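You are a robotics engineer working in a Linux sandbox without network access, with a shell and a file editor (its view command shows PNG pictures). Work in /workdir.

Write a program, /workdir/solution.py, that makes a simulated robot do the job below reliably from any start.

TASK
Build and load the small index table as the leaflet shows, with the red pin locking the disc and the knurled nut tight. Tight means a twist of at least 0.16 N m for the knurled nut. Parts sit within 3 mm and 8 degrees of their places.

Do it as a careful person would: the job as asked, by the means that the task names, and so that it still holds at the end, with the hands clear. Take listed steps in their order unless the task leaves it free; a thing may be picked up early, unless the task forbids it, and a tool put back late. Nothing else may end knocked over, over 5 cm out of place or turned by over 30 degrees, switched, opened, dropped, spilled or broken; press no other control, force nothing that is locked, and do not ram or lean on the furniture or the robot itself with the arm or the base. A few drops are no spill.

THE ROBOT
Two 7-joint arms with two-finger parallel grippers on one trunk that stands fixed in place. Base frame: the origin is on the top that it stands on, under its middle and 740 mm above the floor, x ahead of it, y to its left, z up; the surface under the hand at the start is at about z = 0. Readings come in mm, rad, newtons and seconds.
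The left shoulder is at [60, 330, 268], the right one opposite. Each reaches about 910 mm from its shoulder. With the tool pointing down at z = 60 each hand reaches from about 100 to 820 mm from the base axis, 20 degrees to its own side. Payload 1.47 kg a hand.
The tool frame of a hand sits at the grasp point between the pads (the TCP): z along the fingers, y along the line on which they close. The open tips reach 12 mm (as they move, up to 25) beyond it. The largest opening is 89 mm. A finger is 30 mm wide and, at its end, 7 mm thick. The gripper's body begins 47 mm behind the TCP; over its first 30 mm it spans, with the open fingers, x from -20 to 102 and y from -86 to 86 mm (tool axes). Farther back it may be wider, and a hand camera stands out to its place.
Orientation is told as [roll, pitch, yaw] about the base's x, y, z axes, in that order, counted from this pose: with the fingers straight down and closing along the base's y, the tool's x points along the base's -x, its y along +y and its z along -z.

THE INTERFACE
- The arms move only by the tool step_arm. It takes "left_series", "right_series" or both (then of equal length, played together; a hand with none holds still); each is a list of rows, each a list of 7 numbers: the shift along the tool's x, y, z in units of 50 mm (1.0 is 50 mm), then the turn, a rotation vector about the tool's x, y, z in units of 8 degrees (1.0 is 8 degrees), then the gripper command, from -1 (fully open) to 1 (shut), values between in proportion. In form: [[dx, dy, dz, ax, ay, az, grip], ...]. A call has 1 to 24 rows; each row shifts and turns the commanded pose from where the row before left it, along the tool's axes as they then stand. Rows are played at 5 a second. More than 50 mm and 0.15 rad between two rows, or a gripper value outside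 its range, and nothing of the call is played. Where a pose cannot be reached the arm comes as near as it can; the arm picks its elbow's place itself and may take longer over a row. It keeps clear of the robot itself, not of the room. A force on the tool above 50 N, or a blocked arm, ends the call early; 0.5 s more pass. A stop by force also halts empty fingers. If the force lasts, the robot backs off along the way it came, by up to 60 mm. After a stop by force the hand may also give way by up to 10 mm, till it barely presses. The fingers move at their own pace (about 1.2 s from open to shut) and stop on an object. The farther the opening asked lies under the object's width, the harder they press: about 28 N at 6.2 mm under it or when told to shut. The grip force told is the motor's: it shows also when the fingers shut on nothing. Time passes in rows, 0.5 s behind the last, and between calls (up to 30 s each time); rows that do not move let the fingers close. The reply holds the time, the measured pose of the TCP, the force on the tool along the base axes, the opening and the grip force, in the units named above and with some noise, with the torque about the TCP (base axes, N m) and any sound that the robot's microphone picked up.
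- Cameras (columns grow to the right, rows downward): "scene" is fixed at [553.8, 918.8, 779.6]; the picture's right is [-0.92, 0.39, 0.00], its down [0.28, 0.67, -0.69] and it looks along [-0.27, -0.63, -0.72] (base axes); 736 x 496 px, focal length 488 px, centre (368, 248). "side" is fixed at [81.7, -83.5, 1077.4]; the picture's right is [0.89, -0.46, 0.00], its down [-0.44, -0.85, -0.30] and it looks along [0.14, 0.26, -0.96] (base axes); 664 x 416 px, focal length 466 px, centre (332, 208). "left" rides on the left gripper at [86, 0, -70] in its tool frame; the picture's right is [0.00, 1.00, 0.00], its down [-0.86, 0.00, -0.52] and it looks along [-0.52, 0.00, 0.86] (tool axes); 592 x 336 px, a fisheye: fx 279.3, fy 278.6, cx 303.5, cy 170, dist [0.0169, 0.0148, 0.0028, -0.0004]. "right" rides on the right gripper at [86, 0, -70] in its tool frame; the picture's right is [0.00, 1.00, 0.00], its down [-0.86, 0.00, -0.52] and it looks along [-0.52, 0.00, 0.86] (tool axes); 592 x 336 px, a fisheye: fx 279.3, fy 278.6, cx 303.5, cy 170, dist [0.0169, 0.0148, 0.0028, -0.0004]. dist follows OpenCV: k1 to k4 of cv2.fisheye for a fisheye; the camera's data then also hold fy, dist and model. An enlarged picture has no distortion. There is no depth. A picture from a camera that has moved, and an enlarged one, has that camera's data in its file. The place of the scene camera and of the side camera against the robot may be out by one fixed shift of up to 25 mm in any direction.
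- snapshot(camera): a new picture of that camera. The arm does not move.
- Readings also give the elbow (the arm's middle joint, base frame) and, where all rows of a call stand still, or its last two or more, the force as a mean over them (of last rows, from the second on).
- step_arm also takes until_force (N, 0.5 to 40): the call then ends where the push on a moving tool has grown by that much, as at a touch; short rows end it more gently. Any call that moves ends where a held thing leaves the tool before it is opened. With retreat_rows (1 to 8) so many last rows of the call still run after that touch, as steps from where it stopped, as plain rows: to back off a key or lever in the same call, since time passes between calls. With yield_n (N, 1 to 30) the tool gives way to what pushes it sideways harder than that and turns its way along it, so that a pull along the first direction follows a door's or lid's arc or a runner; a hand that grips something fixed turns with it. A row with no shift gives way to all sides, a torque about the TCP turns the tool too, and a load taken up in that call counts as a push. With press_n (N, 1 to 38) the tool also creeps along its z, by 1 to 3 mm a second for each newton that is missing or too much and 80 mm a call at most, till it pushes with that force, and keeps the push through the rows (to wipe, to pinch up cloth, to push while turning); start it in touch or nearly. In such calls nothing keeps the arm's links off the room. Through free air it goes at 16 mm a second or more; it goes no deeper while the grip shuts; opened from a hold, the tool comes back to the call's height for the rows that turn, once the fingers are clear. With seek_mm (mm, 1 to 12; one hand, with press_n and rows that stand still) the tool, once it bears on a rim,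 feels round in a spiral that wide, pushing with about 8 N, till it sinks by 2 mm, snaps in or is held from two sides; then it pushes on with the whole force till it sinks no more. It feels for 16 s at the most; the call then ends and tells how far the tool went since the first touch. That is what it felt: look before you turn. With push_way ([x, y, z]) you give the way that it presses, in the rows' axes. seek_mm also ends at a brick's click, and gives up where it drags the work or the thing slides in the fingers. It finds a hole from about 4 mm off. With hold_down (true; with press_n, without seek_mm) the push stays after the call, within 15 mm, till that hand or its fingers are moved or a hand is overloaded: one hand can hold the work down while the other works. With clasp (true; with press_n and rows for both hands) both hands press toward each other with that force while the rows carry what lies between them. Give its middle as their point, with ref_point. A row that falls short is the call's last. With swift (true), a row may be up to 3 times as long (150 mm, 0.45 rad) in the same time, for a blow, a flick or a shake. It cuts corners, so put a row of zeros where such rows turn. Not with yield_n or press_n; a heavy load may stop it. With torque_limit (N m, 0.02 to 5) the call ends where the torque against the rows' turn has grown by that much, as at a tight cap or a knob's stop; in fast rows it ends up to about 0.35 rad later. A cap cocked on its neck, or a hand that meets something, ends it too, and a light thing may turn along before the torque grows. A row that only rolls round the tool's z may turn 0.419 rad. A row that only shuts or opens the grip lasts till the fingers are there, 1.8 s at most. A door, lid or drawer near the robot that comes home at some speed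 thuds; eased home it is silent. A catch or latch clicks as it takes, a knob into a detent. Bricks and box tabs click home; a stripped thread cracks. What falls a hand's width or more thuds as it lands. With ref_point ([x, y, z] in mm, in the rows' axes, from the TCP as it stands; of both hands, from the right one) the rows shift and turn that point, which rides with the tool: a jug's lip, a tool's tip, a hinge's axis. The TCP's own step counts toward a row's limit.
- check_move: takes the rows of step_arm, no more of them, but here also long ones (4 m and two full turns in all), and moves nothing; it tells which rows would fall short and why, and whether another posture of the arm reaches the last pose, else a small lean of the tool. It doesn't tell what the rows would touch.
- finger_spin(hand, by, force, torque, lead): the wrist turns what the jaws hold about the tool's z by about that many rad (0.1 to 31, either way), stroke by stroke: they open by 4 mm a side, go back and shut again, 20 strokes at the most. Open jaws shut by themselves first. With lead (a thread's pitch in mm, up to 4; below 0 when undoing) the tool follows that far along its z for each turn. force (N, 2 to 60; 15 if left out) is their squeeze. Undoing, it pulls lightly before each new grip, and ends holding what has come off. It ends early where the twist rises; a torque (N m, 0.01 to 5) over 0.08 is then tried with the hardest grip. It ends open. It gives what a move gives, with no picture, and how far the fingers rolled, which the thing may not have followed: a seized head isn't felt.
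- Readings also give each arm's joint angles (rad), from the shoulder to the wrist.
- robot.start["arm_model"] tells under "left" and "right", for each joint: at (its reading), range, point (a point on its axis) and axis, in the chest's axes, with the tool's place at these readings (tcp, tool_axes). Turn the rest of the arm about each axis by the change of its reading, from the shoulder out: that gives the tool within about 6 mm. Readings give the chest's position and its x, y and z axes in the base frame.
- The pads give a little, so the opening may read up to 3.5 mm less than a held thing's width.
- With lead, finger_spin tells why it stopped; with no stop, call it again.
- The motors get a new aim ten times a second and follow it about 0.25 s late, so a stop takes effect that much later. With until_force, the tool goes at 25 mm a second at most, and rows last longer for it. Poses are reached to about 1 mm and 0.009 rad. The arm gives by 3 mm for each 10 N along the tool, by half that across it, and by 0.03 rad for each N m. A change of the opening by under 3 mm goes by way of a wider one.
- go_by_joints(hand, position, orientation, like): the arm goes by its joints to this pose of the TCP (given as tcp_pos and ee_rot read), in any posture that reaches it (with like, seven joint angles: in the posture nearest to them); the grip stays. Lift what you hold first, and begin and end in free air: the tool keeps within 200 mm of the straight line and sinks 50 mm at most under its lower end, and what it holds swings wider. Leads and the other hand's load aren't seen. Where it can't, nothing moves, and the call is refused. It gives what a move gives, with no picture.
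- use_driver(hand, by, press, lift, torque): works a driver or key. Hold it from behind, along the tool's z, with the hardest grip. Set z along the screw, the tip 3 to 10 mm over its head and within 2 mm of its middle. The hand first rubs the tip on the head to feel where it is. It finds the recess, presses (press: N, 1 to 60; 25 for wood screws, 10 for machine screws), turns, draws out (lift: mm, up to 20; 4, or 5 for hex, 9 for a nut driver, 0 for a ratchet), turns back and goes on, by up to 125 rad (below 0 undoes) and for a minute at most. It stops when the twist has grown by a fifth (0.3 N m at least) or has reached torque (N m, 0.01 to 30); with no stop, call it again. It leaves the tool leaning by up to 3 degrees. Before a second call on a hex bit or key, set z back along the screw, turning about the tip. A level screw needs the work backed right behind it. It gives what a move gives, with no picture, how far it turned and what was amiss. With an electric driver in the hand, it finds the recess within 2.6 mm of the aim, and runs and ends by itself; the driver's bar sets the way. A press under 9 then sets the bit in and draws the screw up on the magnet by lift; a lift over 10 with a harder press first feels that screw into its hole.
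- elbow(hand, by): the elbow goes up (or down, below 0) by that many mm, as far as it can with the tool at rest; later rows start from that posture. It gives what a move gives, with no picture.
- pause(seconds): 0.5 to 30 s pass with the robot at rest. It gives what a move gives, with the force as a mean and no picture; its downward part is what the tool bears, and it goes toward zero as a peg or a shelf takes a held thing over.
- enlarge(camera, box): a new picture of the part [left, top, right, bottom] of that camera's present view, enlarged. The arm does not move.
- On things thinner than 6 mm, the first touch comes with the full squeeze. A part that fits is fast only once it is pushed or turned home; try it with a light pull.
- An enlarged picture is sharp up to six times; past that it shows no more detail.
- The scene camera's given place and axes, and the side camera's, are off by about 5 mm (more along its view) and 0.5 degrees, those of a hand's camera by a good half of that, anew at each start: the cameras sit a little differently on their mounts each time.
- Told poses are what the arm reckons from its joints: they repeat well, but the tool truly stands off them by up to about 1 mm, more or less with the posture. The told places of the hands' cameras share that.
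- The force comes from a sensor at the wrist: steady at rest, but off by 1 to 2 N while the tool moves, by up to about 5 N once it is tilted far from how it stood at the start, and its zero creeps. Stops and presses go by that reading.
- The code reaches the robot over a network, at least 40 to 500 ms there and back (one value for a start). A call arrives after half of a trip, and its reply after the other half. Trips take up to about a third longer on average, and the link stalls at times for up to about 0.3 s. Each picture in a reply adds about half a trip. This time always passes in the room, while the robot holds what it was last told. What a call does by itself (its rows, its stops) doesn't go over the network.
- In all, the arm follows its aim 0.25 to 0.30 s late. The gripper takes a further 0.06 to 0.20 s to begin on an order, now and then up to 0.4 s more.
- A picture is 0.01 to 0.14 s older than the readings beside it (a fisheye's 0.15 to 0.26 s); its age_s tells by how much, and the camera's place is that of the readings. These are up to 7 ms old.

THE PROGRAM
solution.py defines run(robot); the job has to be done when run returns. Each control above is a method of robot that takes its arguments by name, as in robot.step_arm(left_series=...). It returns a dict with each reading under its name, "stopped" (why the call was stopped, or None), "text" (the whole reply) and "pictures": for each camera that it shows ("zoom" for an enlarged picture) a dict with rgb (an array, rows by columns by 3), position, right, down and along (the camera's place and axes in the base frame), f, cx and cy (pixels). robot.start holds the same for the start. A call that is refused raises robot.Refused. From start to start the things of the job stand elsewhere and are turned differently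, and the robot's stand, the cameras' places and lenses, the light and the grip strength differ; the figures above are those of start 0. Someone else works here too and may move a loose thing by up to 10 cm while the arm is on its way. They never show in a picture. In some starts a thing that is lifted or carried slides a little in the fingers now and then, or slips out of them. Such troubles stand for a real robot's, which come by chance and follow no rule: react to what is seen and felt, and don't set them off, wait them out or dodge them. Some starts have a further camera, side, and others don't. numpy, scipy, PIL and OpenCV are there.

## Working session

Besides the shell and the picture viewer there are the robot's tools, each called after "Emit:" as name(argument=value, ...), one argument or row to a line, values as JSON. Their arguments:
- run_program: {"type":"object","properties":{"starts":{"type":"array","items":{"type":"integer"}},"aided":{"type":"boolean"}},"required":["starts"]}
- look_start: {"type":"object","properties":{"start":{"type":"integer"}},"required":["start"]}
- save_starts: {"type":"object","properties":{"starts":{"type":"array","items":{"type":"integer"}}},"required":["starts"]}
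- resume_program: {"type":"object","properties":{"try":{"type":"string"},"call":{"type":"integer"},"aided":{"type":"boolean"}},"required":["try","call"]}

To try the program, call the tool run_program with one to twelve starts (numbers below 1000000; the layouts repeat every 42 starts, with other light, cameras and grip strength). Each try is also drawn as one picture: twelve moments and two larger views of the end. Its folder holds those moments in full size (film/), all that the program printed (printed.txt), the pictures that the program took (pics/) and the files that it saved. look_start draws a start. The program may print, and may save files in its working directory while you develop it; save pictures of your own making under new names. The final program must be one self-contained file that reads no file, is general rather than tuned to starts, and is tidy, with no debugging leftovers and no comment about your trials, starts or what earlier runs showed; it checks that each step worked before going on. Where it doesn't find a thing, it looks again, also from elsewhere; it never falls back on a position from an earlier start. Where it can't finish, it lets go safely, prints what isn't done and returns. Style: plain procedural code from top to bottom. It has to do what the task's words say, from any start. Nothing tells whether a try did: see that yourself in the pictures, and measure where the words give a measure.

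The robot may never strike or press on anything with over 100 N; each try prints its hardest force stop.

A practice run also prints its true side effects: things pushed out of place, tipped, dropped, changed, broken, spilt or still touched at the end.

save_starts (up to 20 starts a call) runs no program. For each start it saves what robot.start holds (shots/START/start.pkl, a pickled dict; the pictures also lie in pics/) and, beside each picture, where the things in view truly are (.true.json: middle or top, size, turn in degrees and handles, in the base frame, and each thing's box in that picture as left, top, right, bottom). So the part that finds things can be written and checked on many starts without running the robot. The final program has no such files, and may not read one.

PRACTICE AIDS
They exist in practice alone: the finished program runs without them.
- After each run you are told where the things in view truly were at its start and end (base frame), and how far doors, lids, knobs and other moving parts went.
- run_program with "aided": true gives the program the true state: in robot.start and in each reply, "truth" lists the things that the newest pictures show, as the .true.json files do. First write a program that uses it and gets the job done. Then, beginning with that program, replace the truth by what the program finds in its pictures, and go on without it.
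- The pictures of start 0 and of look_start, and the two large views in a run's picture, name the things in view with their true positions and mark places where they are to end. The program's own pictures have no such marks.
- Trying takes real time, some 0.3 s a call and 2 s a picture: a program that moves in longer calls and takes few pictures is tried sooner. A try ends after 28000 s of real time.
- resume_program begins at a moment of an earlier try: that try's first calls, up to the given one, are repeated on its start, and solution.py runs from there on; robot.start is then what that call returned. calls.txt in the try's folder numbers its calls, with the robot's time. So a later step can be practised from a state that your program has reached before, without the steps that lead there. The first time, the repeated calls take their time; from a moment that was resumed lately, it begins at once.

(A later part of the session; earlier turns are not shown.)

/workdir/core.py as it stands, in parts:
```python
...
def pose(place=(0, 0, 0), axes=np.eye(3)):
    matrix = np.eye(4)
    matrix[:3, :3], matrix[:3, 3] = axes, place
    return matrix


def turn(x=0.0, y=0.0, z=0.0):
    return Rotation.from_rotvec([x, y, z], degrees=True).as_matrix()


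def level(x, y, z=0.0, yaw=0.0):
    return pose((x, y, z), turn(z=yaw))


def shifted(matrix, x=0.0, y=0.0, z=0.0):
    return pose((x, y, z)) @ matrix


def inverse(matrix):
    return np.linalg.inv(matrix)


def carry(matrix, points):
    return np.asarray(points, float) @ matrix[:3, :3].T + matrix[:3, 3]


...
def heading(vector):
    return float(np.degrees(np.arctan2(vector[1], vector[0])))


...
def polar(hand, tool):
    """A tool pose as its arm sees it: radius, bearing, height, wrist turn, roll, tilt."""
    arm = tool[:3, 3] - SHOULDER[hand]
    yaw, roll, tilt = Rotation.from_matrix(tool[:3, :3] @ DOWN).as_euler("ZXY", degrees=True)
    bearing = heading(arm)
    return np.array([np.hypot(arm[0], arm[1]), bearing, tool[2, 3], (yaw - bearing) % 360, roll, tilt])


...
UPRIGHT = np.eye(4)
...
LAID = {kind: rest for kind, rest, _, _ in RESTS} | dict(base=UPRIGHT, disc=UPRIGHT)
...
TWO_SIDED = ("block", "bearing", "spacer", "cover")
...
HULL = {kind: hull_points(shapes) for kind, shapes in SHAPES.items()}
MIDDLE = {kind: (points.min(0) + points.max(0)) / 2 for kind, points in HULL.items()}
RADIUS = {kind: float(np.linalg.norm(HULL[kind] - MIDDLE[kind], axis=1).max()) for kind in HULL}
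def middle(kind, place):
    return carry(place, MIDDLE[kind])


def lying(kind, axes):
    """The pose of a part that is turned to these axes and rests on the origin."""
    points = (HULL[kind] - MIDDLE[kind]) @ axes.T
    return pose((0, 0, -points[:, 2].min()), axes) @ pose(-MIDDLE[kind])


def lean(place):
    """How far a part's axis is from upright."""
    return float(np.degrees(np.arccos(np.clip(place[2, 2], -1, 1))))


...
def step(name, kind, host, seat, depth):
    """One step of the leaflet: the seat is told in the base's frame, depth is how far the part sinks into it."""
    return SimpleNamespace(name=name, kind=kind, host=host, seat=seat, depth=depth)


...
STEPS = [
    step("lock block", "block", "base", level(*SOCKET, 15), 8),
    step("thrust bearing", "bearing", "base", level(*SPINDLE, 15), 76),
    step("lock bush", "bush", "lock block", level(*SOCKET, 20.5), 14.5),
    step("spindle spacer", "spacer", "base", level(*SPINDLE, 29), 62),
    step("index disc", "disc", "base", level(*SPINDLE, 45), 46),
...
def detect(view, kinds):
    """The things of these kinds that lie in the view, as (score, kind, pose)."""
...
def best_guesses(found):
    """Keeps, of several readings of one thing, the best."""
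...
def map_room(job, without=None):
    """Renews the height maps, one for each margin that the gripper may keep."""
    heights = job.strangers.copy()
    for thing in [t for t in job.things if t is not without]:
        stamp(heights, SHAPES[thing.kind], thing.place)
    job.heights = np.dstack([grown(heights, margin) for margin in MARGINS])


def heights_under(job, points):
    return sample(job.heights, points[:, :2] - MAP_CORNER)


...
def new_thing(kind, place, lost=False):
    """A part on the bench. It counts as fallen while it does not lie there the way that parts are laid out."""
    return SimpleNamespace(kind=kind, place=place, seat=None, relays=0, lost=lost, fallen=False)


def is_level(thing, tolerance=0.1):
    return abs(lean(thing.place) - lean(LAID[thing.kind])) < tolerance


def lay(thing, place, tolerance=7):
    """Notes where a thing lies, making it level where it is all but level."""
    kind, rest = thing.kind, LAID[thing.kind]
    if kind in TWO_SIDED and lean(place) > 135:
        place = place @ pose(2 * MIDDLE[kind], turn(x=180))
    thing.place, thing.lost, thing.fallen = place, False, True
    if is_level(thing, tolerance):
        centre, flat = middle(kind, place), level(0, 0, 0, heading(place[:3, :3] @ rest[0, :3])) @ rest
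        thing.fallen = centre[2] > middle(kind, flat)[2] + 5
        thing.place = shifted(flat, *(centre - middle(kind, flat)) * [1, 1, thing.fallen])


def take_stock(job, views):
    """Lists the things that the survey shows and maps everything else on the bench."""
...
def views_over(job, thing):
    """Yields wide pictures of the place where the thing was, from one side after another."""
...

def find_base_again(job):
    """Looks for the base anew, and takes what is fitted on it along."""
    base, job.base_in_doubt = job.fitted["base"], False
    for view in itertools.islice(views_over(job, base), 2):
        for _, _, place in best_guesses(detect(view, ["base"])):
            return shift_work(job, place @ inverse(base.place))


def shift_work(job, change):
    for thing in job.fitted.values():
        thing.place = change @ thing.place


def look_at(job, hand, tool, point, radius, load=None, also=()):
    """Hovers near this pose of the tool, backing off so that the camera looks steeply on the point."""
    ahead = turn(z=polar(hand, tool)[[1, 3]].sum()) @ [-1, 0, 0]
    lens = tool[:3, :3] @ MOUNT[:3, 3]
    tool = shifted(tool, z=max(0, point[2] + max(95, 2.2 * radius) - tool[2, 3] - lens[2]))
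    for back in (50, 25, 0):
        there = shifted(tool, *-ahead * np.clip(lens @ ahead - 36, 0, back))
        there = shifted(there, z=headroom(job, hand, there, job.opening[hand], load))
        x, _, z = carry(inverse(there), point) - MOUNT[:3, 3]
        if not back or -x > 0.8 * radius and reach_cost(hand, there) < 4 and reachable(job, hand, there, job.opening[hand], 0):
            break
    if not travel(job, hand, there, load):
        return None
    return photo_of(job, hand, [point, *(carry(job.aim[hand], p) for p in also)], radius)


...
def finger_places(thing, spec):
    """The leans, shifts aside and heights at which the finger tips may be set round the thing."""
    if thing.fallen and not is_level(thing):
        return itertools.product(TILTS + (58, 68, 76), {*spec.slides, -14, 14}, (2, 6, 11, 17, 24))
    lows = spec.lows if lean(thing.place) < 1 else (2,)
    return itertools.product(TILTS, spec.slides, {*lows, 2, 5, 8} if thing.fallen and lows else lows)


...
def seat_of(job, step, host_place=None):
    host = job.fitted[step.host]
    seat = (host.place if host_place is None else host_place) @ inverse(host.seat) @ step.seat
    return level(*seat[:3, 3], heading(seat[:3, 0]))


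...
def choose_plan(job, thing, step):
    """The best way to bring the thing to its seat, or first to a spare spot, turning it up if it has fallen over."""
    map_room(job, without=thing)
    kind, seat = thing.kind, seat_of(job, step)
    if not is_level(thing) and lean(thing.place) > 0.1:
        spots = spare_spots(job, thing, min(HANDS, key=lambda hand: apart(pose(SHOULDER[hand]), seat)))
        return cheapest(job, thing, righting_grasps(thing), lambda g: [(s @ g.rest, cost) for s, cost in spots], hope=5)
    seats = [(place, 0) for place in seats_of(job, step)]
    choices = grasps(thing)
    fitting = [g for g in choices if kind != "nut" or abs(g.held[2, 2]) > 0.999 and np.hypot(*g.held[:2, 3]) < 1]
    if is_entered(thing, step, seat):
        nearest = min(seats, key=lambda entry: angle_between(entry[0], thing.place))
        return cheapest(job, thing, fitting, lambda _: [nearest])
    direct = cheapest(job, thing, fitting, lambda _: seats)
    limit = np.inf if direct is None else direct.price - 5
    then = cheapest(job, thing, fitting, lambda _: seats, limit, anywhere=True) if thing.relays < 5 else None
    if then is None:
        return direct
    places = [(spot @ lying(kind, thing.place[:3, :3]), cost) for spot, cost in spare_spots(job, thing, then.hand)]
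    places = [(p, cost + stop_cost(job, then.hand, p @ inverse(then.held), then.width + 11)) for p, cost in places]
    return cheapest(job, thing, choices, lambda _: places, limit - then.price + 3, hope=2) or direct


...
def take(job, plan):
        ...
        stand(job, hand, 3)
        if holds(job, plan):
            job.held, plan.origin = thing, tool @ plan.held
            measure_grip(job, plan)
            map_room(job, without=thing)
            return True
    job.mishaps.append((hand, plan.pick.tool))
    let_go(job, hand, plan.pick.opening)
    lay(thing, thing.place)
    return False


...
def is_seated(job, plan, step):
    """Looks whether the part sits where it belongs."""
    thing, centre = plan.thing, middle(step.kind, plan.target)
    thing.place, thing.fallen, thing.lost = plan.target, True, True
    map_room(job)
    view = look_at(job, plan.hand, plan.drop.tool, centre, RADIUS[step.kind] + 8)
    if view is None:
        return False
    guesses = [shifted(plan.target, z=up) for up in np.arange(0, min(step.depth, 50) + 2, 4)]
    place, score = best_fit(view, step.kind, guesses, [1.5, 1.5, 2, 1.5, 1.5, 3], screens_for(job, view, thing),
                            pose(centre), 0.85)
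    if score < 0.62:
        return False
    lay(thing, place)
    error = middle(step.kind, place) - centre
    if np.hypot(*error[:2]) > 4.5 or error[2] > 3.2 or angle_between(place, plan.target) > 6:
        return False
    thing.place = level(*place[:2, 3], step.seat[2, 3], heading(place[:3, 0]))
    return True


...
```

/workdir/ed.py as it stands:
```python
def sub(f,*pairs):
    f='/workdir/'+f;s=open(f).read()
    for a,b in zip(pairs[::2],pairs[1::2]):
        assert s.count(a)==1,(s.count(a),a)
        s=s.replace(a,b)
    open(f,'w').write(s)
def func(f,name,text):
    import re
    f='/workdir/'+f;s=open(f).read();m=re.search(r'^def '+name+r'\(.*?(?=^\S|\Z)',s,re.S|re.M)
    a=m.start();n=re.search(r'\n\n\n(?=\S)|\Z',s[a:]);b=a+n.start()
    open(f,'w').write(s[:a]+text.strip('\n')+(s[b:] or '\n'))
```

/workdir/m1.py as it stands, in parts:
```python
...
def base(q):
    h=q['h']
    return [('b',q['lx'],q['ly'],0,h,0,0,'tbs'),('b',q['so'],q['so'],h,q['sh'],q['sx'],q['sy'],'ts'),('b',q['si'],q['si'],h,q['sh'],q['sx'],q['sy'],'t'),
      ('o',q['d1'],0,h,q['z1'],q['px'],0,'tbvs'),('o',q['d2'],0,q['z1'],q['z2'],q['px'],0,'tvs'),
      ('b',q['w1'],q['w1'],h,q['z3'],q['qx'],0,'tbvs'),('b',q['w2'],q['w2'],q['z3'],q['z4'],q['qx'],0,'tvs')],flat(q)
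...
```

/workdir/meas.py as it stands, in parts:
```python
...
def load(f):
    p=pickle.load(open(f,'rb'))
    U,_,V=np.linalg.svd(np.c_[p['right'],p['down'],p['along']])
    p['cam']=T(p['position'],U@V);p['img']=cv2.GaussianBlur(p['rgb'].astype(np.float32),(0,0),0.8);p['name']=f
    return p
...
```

```bash
cd /workdir && python3 - <<'E'
from ed import *
L='src/p5_look.py'
func(L,'is_level','''
def is_level(thing):
    return min(lean(thing.place), abs(lean(thing.place) - lean(LAID[thing.kind]))) < 0.1
''')
func(L,'lay','''
def lay(thing, place, tolerance=7):
    """Notes where a thing lies, making it level where it is all but level."""
    kind = thing.kind
    if kind in TWO_SIDED and lean(place) > 135:
        place = place @ pose(2 * MIDDLE[kind], turn(x=180))
    thing.place, thing.lost, thing.fallen = place, False, True
    for rest in (UPRIGHT, LAID[kind]):
        if abs(lean(place) - lean(rest)) < tolerance:
            centre, flat = middle(kind, place), level(0, 0, 0, heading(place[:3, :3] @ rest[0, :3])) @ rest
            thing.fallen = bool(centre[2] > middle(kind, flat)[2] + 5)
            thing.place = shifted(flat, *(centre - middle(kind, flat)) * [1, 1, thing.fallen])
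''')
func(L,'find_base_again','''
def find_base_again(job):
    """Looks for the base anew, and takes what is fitted on it along."""
    base, job.base_in_doubt = job.fitted["base"], False
    for view in itertools.islice(views_over(job, base), 2):
        for change in [place @ inverse(base.place) for score, _, place in best_guesses(detect(view, ["base"])) if score > 0.7]:
            for thing in job.fitted.values():
                thing.place = change @ thing.place
            return
''')
s=open(L).read();a=s.index('def shift_work');b=s.index('def look_at');open(L,'w').write(s[:a]+s[b:])
sub('src/p6_plan.py','if not is_level(thing) and lean(thing.place) > 0.1:','if not is_level(thing):','if thing.fallen and not is_level(thing):','if not is_level(thing):')
sub('src/p7_act.py','''    lay(thing, thing.place)
''','','''    thing.place, thing.fallen, thing.lost = plan.target, True, True
    map_room(job)
    view = look_at(job, plan.hand, plan.drop.tool, centre, RADIUS[step.kind] + 8)
''','''    radius = max(RADIUS[step.kind] + 8, 65 * thing.lost)
    thing.place, thing.fallen, thing.lost = plan.target, True, True
    map_room(job)
    view = look_at(job, plan.hand, plan.drop.tool, centre, radius)
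''')
E
python3 build.py; cat > t6.py <<'E'
# offline: righting plans for fallen parts.  t6.py room where kinds...
from viz import *
import core,time,sys
np.set_printoptions(precision=1,suppress=True,linewidth=200)
core.reachable=lambda *a,**k:True
k=int(sys.argv[1]);where=sys.argv[2];kinds=sys.argv[3:]
POSES=dict(block=[(90,0)],bearing=[(90,0)],bush=[(103.6,0),(180,0)],spacer=[(90,0)],pin=[(180,0)],cover=[(15,0)],nut=[(90,0),(163,0),(180,0)],nest=[(15,0),(90,90),(90,0),(180,0)],piece=[(97,90),(116,0),(180,0)],arm=[(90,90),(168,0),(90,0)],sensor=[(95,0)])
rng=np.random.default_rng(k)
for kind in kinds or POSES:
  for th,side in POSES[kind]:
    T,st=pickle.load(open(f'pics/room{k}.pkl','rb'))
    job=SimpleNamespace(things=[new_thing(t.kind,t.place) for t in T],strangers=st,fitted={},mishaps=[],hand='left')
    b=[t for t in job.things if t.kind=='base'][0];b.seat=np.eye(4);job.fitted['base']=b
    for s in STEPS:
        t=[t for t in job.things if t.kind==s.kind and t.seat is None][0]
        if s.kind==kind and s.name[-1] not in '12': break
        t.place=seat_of(job,s);t.seat=s.seat;job.fitted[s.name]=t
    map_room(job,t);rest=level(0,0,0,rng.uniform(0,360))@lying(kind,turn(y=th)@turn(z=side))
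    for _ in range(3000):
        xy=carry(b.place,[*rng.uniform(-1,1,2)*(100 if where=='on' else 190),0]);P=shifted(rest,*xy[:2]);h=heights_under(job,carry(P,HULL[kind]))[:,0]
        if (h.max()==0 if where!='on' else h.max()>0 and np.percentile(h,15)>=h.max()-10 and h.max()<70): break
    lay(t,shifted(P,z=h.max()));out=f'{kind} {th}/{side} z{h.max()}:'
    for n in range(5):
        t0=time.time();p=choose_plan(job,t,s)
        if p is None: out+=f' NONE ({time.time()-t0:.0f}s)';break
        out+=f" [{p.hand[0]} w{p.width} {polar(p.hand,p.pick.tool)[5]:.0f}>{polar(p.hand,p.drop.tool)[5]:.0f} lean {lean(p.target):.0f} ${p.price:.0f} {time.time()-t0:.0f}s]"
        if not p.relay: break
        lay(t,p.target,13);t.relays+=1;job.hand=p.hand
    print(out,flush=True)
E
export OMP_NUM_THREADS=1; (timeout 550 python3 t6.py 0 bench > /tmp/a.txt 2>&1 &  timeout 550 python3 t6.py 3 on > /tmp/b.txt 2>&1; wait); cat /tmp/a.txt /tmp/b.txt
```

```text
block 90/0 z0: [l w26 68>-22 lean 180 $8 0s] [r w26 0>0 lean 0 $0 0s]
bearing 90/0 z0: [l w42 -22>68 lean 0 $10 0s] [l w42 0>0 lean 0 $3 0s]
bush 103.6/0 z0: [l w21 0>-14 lean 90 $15 0s] [r w21 -12>76 lean 2 $12 0s] [r w21 0>0 lean 0 $2 0s]
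bush 180/0 z0: [l w21 0>0 lean 180 $24 1s] [l w21 0>0 lean 180 $23 1s] [l w21 0>0 lean 180 $23 1s] [l w21 0>0 lean 180 $23 1s] [l w21 0>0 lean 180 $23 1s]
spacer 90/0 z0: [l w28 68>-22 lean 0 $6 0s] [l w28 0>0 lean 0 $1 0s]
pin 180/0 z0: [l w22 -22>68 lean 90 $9 2s] [l w22 -12>78 lean 0 $3 0s]
cover 15/0 z0: [l w48 45>32 lean 0 $9 1s] [l w48 0>0 lean 0 $1 0s]
nut 90/0 z0: [l w34 -12>76 lean 2 $8 0s] [l w34 0>0 lean 0 $0 0s]
nut 163/0 z0: [l w34 0>72 lean 91 $14 1s] [l w34 -12>76 lean 3 $6 0s] [l w34 0>0 lean 0 $0 0s]
nut 180/0 z0: [l w34 -22>68 lean 90 $14 1s] [l w34 -32>58 lean 0 $3 0s] [l w34 0>0 lean 0 $0 0s]
nest 15/0 z0: [l w36 12>-2 lean 1 $1 0s] [l w50 0>0 lean 0 $2 0s]
nest 90/90 z0: [r w50 -12>76 lean 2 $17 0s] [r w50 0>0 lean 0 $2 0s]
nest 90/0 z0: [r w36 68>-22 lean 0 $5 0s] [r w50 0>0 lean 0 $2 0s]
nest 180/0 z0: [l w50 -22>68 lean 90 $14 0s] [l w50 -22>68 lean 0 $5 0s] [l w50 0>0 lean 0 $2 0s]
piece 97/90 z0: [r w25.4 0>6 lean 91 $13 0s] [r w12 58>-32 lean 1 $4 0s] [l w12 0>0 lean 0 $0 0s]
piece 116/0 z0: [l w19.4 32>6 lean 90 $15 0s] [l w19.4 0>0 lean 90 $10 0s] [l w16 -12>76 lean 2 $7 0s] [l w12 0>0 lean 0 $0 0s]
piece 180/0 z0: [l w19.4 58>-32 lean 90 $13 0s] [l w19.4 0>0 lean 90 $10 0s] [l w16 -12>76 lean 2 $7 0s] [l w12 0>0 lean 0 $0 0s]
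arm 90/90 z0: [l w24 45>44 lean 91 $23 0s] [l w24 -32>58 lean 1 $9 0s] [l w24 0>0 lean 0 $1 0s]
arm 168/0 z0: [l w24 -32>46 lean 90 $13 0s] [l w24 12>12 lean 90 $12 0s] [l w24 58>-32 lean 0 $3 0s] [l w24 0>0 lean 0 $0 0s]
arm 90/0 z0: [r w24 58>-32 lean 0 $4 0s] [r w24 0>0 lean 0 $0 0s]
sensor 95/0 z0: [l w14 0>-4 lean 91 $15 0s] [l w14 0>0 lean 91 $12 0s] [l w14 -12>76 lean 3 $8 0s] [l w14 0>0 lean 0 $0 0s]
block 90/0 z15: [l w26 -12>76 lean 2 $8 0s] [r w26 0>0 lean 0 $2 0s]
bearing 90/0 z15: [l w42 -12>76 lean 2 $11 0s] [r w42 0>0 lean 0 $3 1s]
bush 103.6/0 z15: [l w21 0>-14 lean 90 $13 0s] [l w21 -12>76 lean 2 $7 0s] [r w21 0>0 lean 0 $2 0s]
bush 180/0 z15: [l w21 0>0 lean 180 $25 1s] [l w21 0>0 lean 180 $23 1s] [l w21 0>0 lean 180 $23 1s] [l w21 0>0 lean 180 $23 1s] [l w21 0>0 lean 180 $23 1s]
spacer 90/0 z15: NONE (1s)
pin 180/0 z62: [l w22 -12>76 lean 92 $9 1s] [l w22 45>-45 lean 0 $7 0s]
cover 15/0 z15: [l w48 -12>2 lean 1 $4 1s] [l w48 0>0 lean 0 $1 0s]
nut 90/0 z62: [l w34 -22>68 lean 0 $6 0s] [r w34 0>0 lean 0 $1 0s]
nut 163/0 z62: [l w34 0>72 lean 91 $14 1s] [r w34 -12>76 lean 3 $7 0s] [r w34 0>0 lean 0 $1 0s]
nut 180/0 z62: [l w34 -22>68 lean 90 $15 1s] [l w34 58>-32 lean 0 $4 0s] [r w34 0>0 lean 0 $1 0s]
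nest 15/0 z62: [l w36 -22>-6 lean 1 $5 0s] [r w50 0>0 lean 0 $1 0s]
nest 90/90 z62: [l w50 45>-34 lean 11 $11 0s] [l w50 0>0 lean 0 $0 0s]
nest 90/0 z53: [r w36 68>-22 lean 0 $5 0s] [r w50 0>0 lean 0 $0 0s]
nest 180/0 z62: [r w36 76>-14 lean 90 $15 0s] [r w36 68>-22 lean 0 $4 0s] [r w50 0>0 lean 0 $1 0s]
piece 97/90 z66: [l w12 76>-20 lean 1 $5 0s] [l w12 0>0 lean 0 $0 0s]
piece 116/0 z53: [l w19.4 -12>14 lean 90 $13 0s] [l w16 -12>76 lean 2 $8 0s] [l w12 0>0 lean 0 $0 0s]
piece 180/0 z15: [l w25.4 76>-14 lean 90 $15 0s] [l w12 -22>68 lean 0 $5 0s] [l w12 0>0 lean 0 $0 0s]
arm 90/90 z68: [l w24 -32>58 lean 0 $8 0s] [l w24 0>0 lean 0 $1 0s]
arm 168/0 z98: [r w24 -32>46 lean 90 $14 1s] [r w24 -12>76 lean 2 $6 1s] [r w24 0>0 lean 0 $0 0s]
arm 90/0 z15: NONE (2s)
sensor 95/0 z15: NONE (0s)
```

```bash
cd /workdir && wc -l src/*.py devrun.py && ls
```

```text
   97 src/p1_geo.py
  213 src/p2_parts.py
  141 src/p3_see.py
  162 src/p3b_find.py
  147 src/p3c_room.py
  168 src/p4_move.py
  183 src/p5_look.py
  172 src/p6_plan.py
  378 src/p7_act.py
   83 devrun.py
 1744 total
__pycache__
build.py
col.py
core.py
det.py
dev.py
devrun.py
ed.py
exp1.py
kin.py
lg.sh
m1.py
m2.py
m3.py
m4.py
meas.py
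mosaic.py
ov.py
pics
q_base.json
q_base2.json
runs
shots
show.py
solution.py
src
src_015
st.py
start0
t.py
t2.py
t3.py
t4.py
t5.py
t6.py
tile.py
viz.py
```

```bash
cd /workdir && cat src/p1_geo.py src/p2_parts.py
```

```text
"""Builds and loads the small index table.

The hand cameras find the parts and their seats by fitting simple solid models to
the edges in the pictures. Each part is then gripped, measured in the fingers,
lowered onto its seat under a force guard and checked there.
Lengths are in mm and angles in degrees; a pose is a 4 x 4 matrix.
"""
import collections
import functools
import heapq
import itertools
from types import SimpleNamespace

import cv2
import numpy as np
from scipy import ndimage
from scipy.spatial.transform import Rotation

# ------------------------------------------------------------------ the robot

HANDS = ("left", "right")
SHOULDER = {"left": np.array([60.0, 330.0, 268.0]), "right": np.array([60.0, -330.0, 268.0])}
SIDE = {"left": 1, "right": -1}
DOWN = np.diag([-1.0, 1.0, -1.0])
PARK_JOINTS = [-1.309, -0.335, 0.0, 2.087, 0.0, 1.39, 0.0]
MOUNT = np.array([[0, -0.8558, -0.5173, 86.4], [1, 0, 0, 0], [0, -0.5173, 0.8558, -69.2], [0, 0, 0, 1]])
FULL_OPEN = 88.8


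# ------------------------------------------------------------------ geometry

def pose(place=(0, 0, 0), axes=np.eye(3)):
    matrix = np.eye(4)
    matrix[:3, :3], matrix[:3, 3] = axes, place
    return matrix


def turn(x=0.0, y=0.0, z=0.0):
    return Rotation.from_rotvec([x, y, z], degrees=True).as_matrix()


def level(x, y, z=0.0, yaw=0.0):
    return pose((x, y, z), turn(z=yaw))


def shifted(matrix, x=0.0, y=0.0, z=0.0):
    return pose((x, y, z)) @ matrix


def inverse(matrix):
    return np.linalg.inv(matrix)


def carry(matrix, points):
    return np.asarray(points, float) @ matrix[:3, :3].T + matrix[:3, 3]


def apart(a, b):
    return float(np.linalg.norm(a[:3, 3] - b[:3, 3]))


def angle_between(a, b):
    return float(np.degrees(Rotation.from_matrix(a[:3, :3].T @ b[:3, :3]).magnitude()))


def heading(vector):
    return float(np.degrees(np.arctan2(vector[1], vector[0])))


def tool_axes(yaw, tilt=0.0):
    """The fingers point down, leaning about their closing line; tilt lifts the camera."""
    return turn(z=yaw) @ turn(y=tilt) @ DOWN


def polar(hand, tool):
    """A tool pose as its arm sees it: radius, bearing, height, wrist turn, roll, tilt."""
    arm = tool[:3, 3] - SHOULDER[hand]
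    yaw, roll, tilt = Rotation.from_matrix(tool[:3, :3] @ DOWN).as_euler("ZXY", degrees=True)
    bearing = heading(arm)
    return np.array([np.hypot(arm[0], arm[1]), bearing, tool[2, 3], (yaw - bearing) % 360, roll, tilt])


def from_polar(hand, values):
    radius, bearing, height, wrist, roll, tilt = values
    place = SHOULDER[hand] + turn(z=bearing) @ [radius, 0, 0]
    axes = Rotation.from_euler("ZXY", [wrist + bearing, roll, tilt], degrees=True).as_matrix()
    return pose((place[0], place[1], height), axes @ DOWN)


def finger_reach(opening):
    """How far the finger tips stand beyond the TCP at this opening."""
    return np.sqrt(55.0 ** 2 - (35.47 - (FULL_OPEN - opening) / 2) ** 2) - 30.04


def grip_command(opening):
    return float(np.interp(opening, [0, 8, 22, 44.8, 66.8, FULL_OPEN], [1, 0.8, 0.5, 0, -0.5, -1]))


# ------------------------------------------------------------------ the parts

def prism(is_round, length, width, bottom, top, x, y, edges, solid):
    """An upright prism, with points along those of its edges that show: top, bottom, vertical."""
    a, b, points, ways = length / 2, width / 2, [np.zeros((0, 3))], [np.zeros((0, 3))]

    def add(px, py, pz, way):
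        points.append(np.column_stack(np.broadcast_arrays(x + px, y + py, pz)))
        ways.append(np.broadcast_to(way, points[-1].shape))

    for z in [z for z, mark in ((top, "t"), (bottom, "b")) if mark in edges]:
        if is_round:
            t = np.linspace(0, 2 * np.pi, int(np.clip(a * 3 + 8, 12, 60)), endpoint=False)
            add(a * np.cos(t), a * np.sin(t), z, np.column_stack([-np.sin(t), np.cos(t), 0 * t]))
            continue
        along, across = (np.linspace(-0.76, 0.76, int(np.clip(h, 6, 20))) * h for h in (a, b))
        for side in (-1, 1):
            add(along, side * b, z, [1.0, 0, 0])
            add(side * a, across, z, [0, 1.0, 0])
    heights = bottom + (top - bottom) * np.linspace(0.2, 0.8, int(np.clip((top - bottom) / 2.2, 3, 16)))
    if "v" in edges and not is_round:
        for i, j in itertools.product((-1, 1), repeat=2):
            add(i * a, j * b, heights, [0, 0, 1.0])
    return SimpleNamespace(round=is_round, half=np.array([a, b]), bottom=bottom, top=top, solid=solid,
                           middle=np.array([x, y], float), points=np.vstack(points), ways=np.vstack(ways),
                           flanks=heights if is_round and "v" in edges else None)


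def box(length, width, bottom, top, x=0.0, y=0.0, edges="tbv", solid=True):
    return prism(False, length, width, bottom, top, x, y, edges, solid)


def rod(diameter, bottom, top, x=0.0, y=0.0, edges="tbv", solid=True):
    return prism(True, diameter, diameter, bottom, top, x, y, edges, solid)


def hole(diameter, top, x=0.0, y=0.0):
    return rod(diameter, top, top, x, y, "t", False)


def bore(diameter, top, x=0.0, y=0.0):
    return rod(diameter, 0, top, x, y, "tb", False)


def pocket(length, width, top, x=0.0, y=0.0):
    return box(length, width, top, top, x, y, "t", False)


SPINDLE, SOCKET, POST = (-20.0, 0.0), (29.5, -49.5), (92.0, 0.0)
LOCK_HOLES = [(a * 49.5, b * 49.5) for a in (-1, 1) for b in (-1, 1)]
DOWELS = [p for a in (-1, 1) for b in (-1, 1) for p in ((a * 56, b * 19), (a * 19, b * 56))]

# Each part stands on its own origin, the way up that it is fitted.
SHAPES = {
    "base": [box(218, 148, 0, 15, edges="t"), box(35.4, 35.4, 15, 22.8, *SOCKET, edges="tb"),
             pocket(27.5, 27.5, 22.8, *SOCKET), rod(11.9, 15, 72.8, *SPINDLE),
             rod(7.8, 73, 89, *SPINDLE, edges="v"), hole(5.9, 91, *SPINDLE),
             box(19.3, 19.3, 15, 105, *POST), box(12, 12, 105, 130.2, *POST, edges="tv")],
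    "block": [box(26, 26, 0, 20), bore(15.8, 20)],
    "bearing": [rod(41.4, 0, 14, edges="tb"), bore(12.7, 14)],
    "bush": [rod(21, 14.5, 22), bore(8.65, 22), rod(14, 0, 14.5, edges="bv")],
    "spacer": [rod(28, 0, 16), bore(12.7, 16)],
    "disc": [rod(170, 0, 8, edges="t"), rod(43, 8, 22, edges="tb"), hole(12.6, 22)]
            + [hole(9.3, 8, *p) for p in LOCK_HOLES] + [rod(5, 8, 16.5, *p, edges="bv") for p in DOWELS],
    "pin": [rod(8, 2, 24, edges="v"), rod(4.5, 0, 2, edges="b"), rod(16, 24, 31, edges="bv"),
            rod(18, 31, 34, edges=""), rod(22, 34, 48.2, edges="tv"), rod(18, 48.2, 50.2, edges="t")],
    "cover": [rod(48, 0, 9), bore(12.7, 9)],
    "nut": [rod(34, 6.5, 21.5), bore(8.5, 21.5), rod(17.5, 0, 6.5, edges="bv")],
    "nest": [box(50, 36, 0, 13, edges="tb"), pocket(26, 20, 13), bore(5.9, 13, 19), bore(5.9, 13, -19)],
    "piece": [box(25.3, 19.3, 0, 8), box(11.7, 15.7, 8, 22)],
    "arm": [box(80, 24, 0, 13, edges="tb"), box(24, 24, 13, 25, 28, edges="t"),
            box(12.8, 12.8, 0, 25, 28, edges="tb", solid=False), bore(13.6, 13, -28.5)],
    "sensor": [rod(12, 0, 17, edges="bv"), rod(18, 17, 22, edges=""), rod(12, 22, 36.3, edges="v"),
               rod(14, 36.3, 47), rod(11.7, 47, 48.5, edges="")],
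    "holder": [box(80, 40, 0, 19, edges="tb"), hole(13.6, 19, -17.5), hole(9.5, 19, 17.5)],
    "socket": [box(35.4, 35.4, 15, 22.8, edges="tb"), pocket(27.5, 27.5, 22.8)],
    "wheel": [rod(170, 0, 8, edges="t"), rod(43, 8, 22, edges="tb"), hole(12.6, 22)],
}
COUNT = dict(base=1, disc=1, block=1, bearing=1, bush=1, spacer=1, pin=1, cover=1, nut=1, nest=4, piece=4,
             arm=1, sensor=1, holder=1)

UPRIGHT = np.eye(4)


def on_side(height):
    return pose((0, 0, height), turn(y=90))


# How parts lie on the bench: model, pose, the turn after which it looks the same, colours and where they show.
RESTS = [
    ("socket", UPRIGHT, 90, [("white", (0, 15.7, 23))]),
    ("wheel", UPRIGHT, 0, [("grey", (14, 0, 22))]),
    ("block", UPRIGHT, 90, [("dark", (10.5, 0, 20))]),
    ("bearing", UPRIGHT, 0, [("grey", (14, 0, 14)), ("grey", (-14, 0, 14))]),
    ("bush", UPRIGHT, 0, [("yellow", (7.3, 0, 22)), ("yellow", (-7.3, 0, 22)), ("yellow", (0, 7.3, 22))]),
    ("spacer", UPRIGHT, 0, [("blue", (10, 0, 16)), ("blue", (-10, 0, 16))]),
    ("pin", on_side(11), 360, [("red", (0, 0, 41)), ("red", (0, 0, 28)), ("grey", (0, 0, 6)), ("grey", (0, 0, 16))]),
    ("cover", UPRIGHT, 0, [("dark", (15, 0, 9)), ("dark", (-15, 0, 9))]),
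    ("nut", UPRIGHT, 0, [("yellow", (10, 0, 21.5)), ("yellow", (-10, 0, 21.5))]),
    ("nest", UPRIGHT, 180, [("white", (0, 14, 13)), ("white", (0, -14, 13))]),
    ("piece", UPRIGHT, 180, [("grey", (0, 0, 22))]),
    ("arm", UPRIGHT, 360, [("blue", (-5, 0, 13)), ("blue", (37, 0, 25))]),
    ("sensor", UPRIGHT, 0, [("yellow", (0, 0, 48.5))]),
    ("holder", UPRIGHT, 360, [("dark", (0, 0, 19)), ("dark", (32, 0, 19)), ("dark", (-32, 0, 19))]),
]


LAID = {kind: rest for kind, rest, _, _ in RESTS} | dict(base=UPRIGHT, disc=UPRIGHT)
COLOUR = dict(block="dark", bearing="grey", bush="yellow", spacer="blue", disc="grey", pin="red",
              cover="dark", nut="yellow", nest="grey", piece="grey", arm="blue", sensor="yellow")
SYMMETRY = dict(block=90, disc=90, nest=180, piece=180, arm=360)
TWO_SIDED = ("block", "bearing", "spacer", "cover")
DELICATE = ("bush", "pin", "nut", "sensor")


def hull_points(shapes, spacing=5.0):
    """Points spread over the surfaces of the solids."""
    points = []
    for s in [s for s in shapes if s.solid]:
        spans = (*zip(-s.half, s.half), (s.bottom, s.top))
        grid = np.stack(np.meshgrid(*(np.linspace(a, b, int(np.ceil((b - a) / spacing)) + 1) for a, b in spans)), -1)
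        skin = np.ones(grid.shape[:3], bool)
        skin[1:-1, 1:-1, 1:-1] = False
        grid = grid[skin]
        if s.round:
            grid[:, :2] *= (abs(grid[:, :2]).max(1) / np.maximum(np.hypot(grid[:, 0], grid[:, 1]), 1e-9))[:, None]
        points.append(grid + [*s.middle, 0])
    return np.vstack(points)


HULL = {kind: hull_points(shapes) for kind, shapes in SHAPES.items()}
MIDDLE = {kind: (points.min(0) + points.max(0)) / 2 for kind, points in HULL.items()}
RADIUS = {kind: float(np.linalg.norm(HULL[kind] - MIDDLE[kind], axis=1).max()) for kind in HULL}


def middle(kind, place):
    return carry(place, MIDDLE[kind])


def lying(kind, axes):
    """The pose of a part that is turned to these axes and rests on the origin."""
    points = (HULL[kind] - MIDDLE[kind]) @ axes.T
    return pose((0, 0, -points[:, 2].min()), axes) @ pose(-MIDDLE[kind])


def lean(place):
    """How far a part's axis is from upright."""
    return float(np.degrees(np.arccos(np.clip(place[2, 2], -1, 1))))


def attitudes(kind):
    """Ways in which a part may lie or lean after a fall."""
    leans = (20, 45, 70, 90, 102, 116, 140, 163, 180)[:1 if kind == "disc" else 4 if kind in TWO_SIDED else None]
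    sides = range(0, SYMMETRY.get(kind, 90), 90)
    return [UPRIGHT] + [lying(kind, turn(y=angle) @ turn(z=side)) for angle in leans for side in sides]


def grip(width, bottom, top, lows, way=None, breadth=0.0, x=0.0, slides=(0, -8, 8), gap=3.5, cost=0.0):
    """Two faces that the pads can hold, or a round flank if no way is given: their distance, their extent, how
    low the finger tips may go, how far aside the pads may sit, and how far they open to let go."""
    frames = [level(x, 0, (bottom + top) / 2, yaw - 90) for yaw in (range(0, 180, 15) if way is None else [way])]
    face = [(u, 0, v) for u in np.linspace(-0.5, 0.5, 9) * breadth for v in np.linspace(-0.5, 0.5, 21) * (top - bottom)]
    return SimpleNamespace(width=width, frames=frames, face=np.array(face), lows=lows, slides=slides, gap=gap, cost=cost)


def by_ends(length, breadth, cost=2.0):
    """A grip on the top and the bottom of a part that lies on its side."""
    spec = grip(length, -breadth / 2, breadth / 2, (), 90, breadth, cost=cost)
    spec.frames = [pose((0, 0, length / 2), turn(x=90))]
    return spec


GRIPS = {
    "block": [grip(26, 0, 20, (10,), way, 26) for way in (0, 90)],
    "bearing": [grip(42, 0, 14, (7.8, 2))],
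    "bush": [grip(21, 14.5, 22, (15.8, 8))],
    "spacer": [grip(28, 0, 16, (4,))],
    "disc": [grip(43, 8, 22, (10,))],
    "pin": [grip(22, 34, 48.2, (33,)), grip(8, 2, 24, (), cost=2), by_ends(50.2, 5)],
    "cover": [grip(48, 0, 9, (1.6,))],
    "nut": [grip(34, 6.5, 21.5, (9,))],
    "nest": [grip(50, 0, 13, (2.5,), 0, 36, slides=(0, -10, 10, -19, 19, -22, 22), gap=2.5), grip(36, 0, 13, (2.5,), 90, 50)],
    "piece": [grip(12, 8, 22, (10,), 0, 16), grip(16, 8, 22, (10,), 90, 12),
              grip(25.4, 0, 8, (), 0, 19), grip(19.4, 0, 8, (), 90, 25)],
    "arm": [grip(24, 0, 25, (4,), 90, 24, 28), grip(24, 13, 25, (15,), 0, 24, 28, cost=1),
            grip(24, 0, 13, (2,), 90, 30, -12, cost=2)],
    "sensor": [grip(14, 36.3, 47, (33,))],
}


def step(name, kind, host, seat, depth):
    """One step of the leaflet: the seat is told in the base's frame, depth is how far the part sinks into it."""
    return SimpleNamespace(name=name, kind=kind, host=host, seat=seat, depth=depth)


NEST_SEATS = [level(*SPINDLE, 53, 90 * k) @ level(56, 0, 0, 90) for k in range(4)]
STEPS = [
    step("lock block", "block", "base", level(*SOCKET, 15), 8),
    step("thrust bearing", "bearing", "base", level(*SPINDLE, 15), 76),
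    step("lock bush", "bush", "lock block", level(*SOCKET, 20.5), 14.5),
    step("spindle spacer", "spacer", "base", level(*SPINDLE, 29), 62),
    step("index disc", "disc", "base", level(*SPINDLE, 45), 46),
    step("red pin", "pin", "index disc", level(*SOCKET, 29), 24),
    step("hub cover", "cover", "base", level(*SPINDLE, 67), 24),
    step("knurled nut", "nut", "base", level(*SPINDLE, 76), 15),
    *(step(f"nest block {k + 1}", "nest", "index disc", seat, 9) for k, seat in enumerate(NEST_SEATS)),
    *(step(f"test piece {k + 1}", "piece", f"nest block {k + 1}", shifted(seat, z=7), 6)
      for k, seat in enumerate(NEST_SEATS)),
    step("sensor arm", "arm", "base", level(64, 0, 105), 26),
    step("sensor", "sensor", "sensor arm", level(35.5, 0, 99.5), 18.5),
]
```

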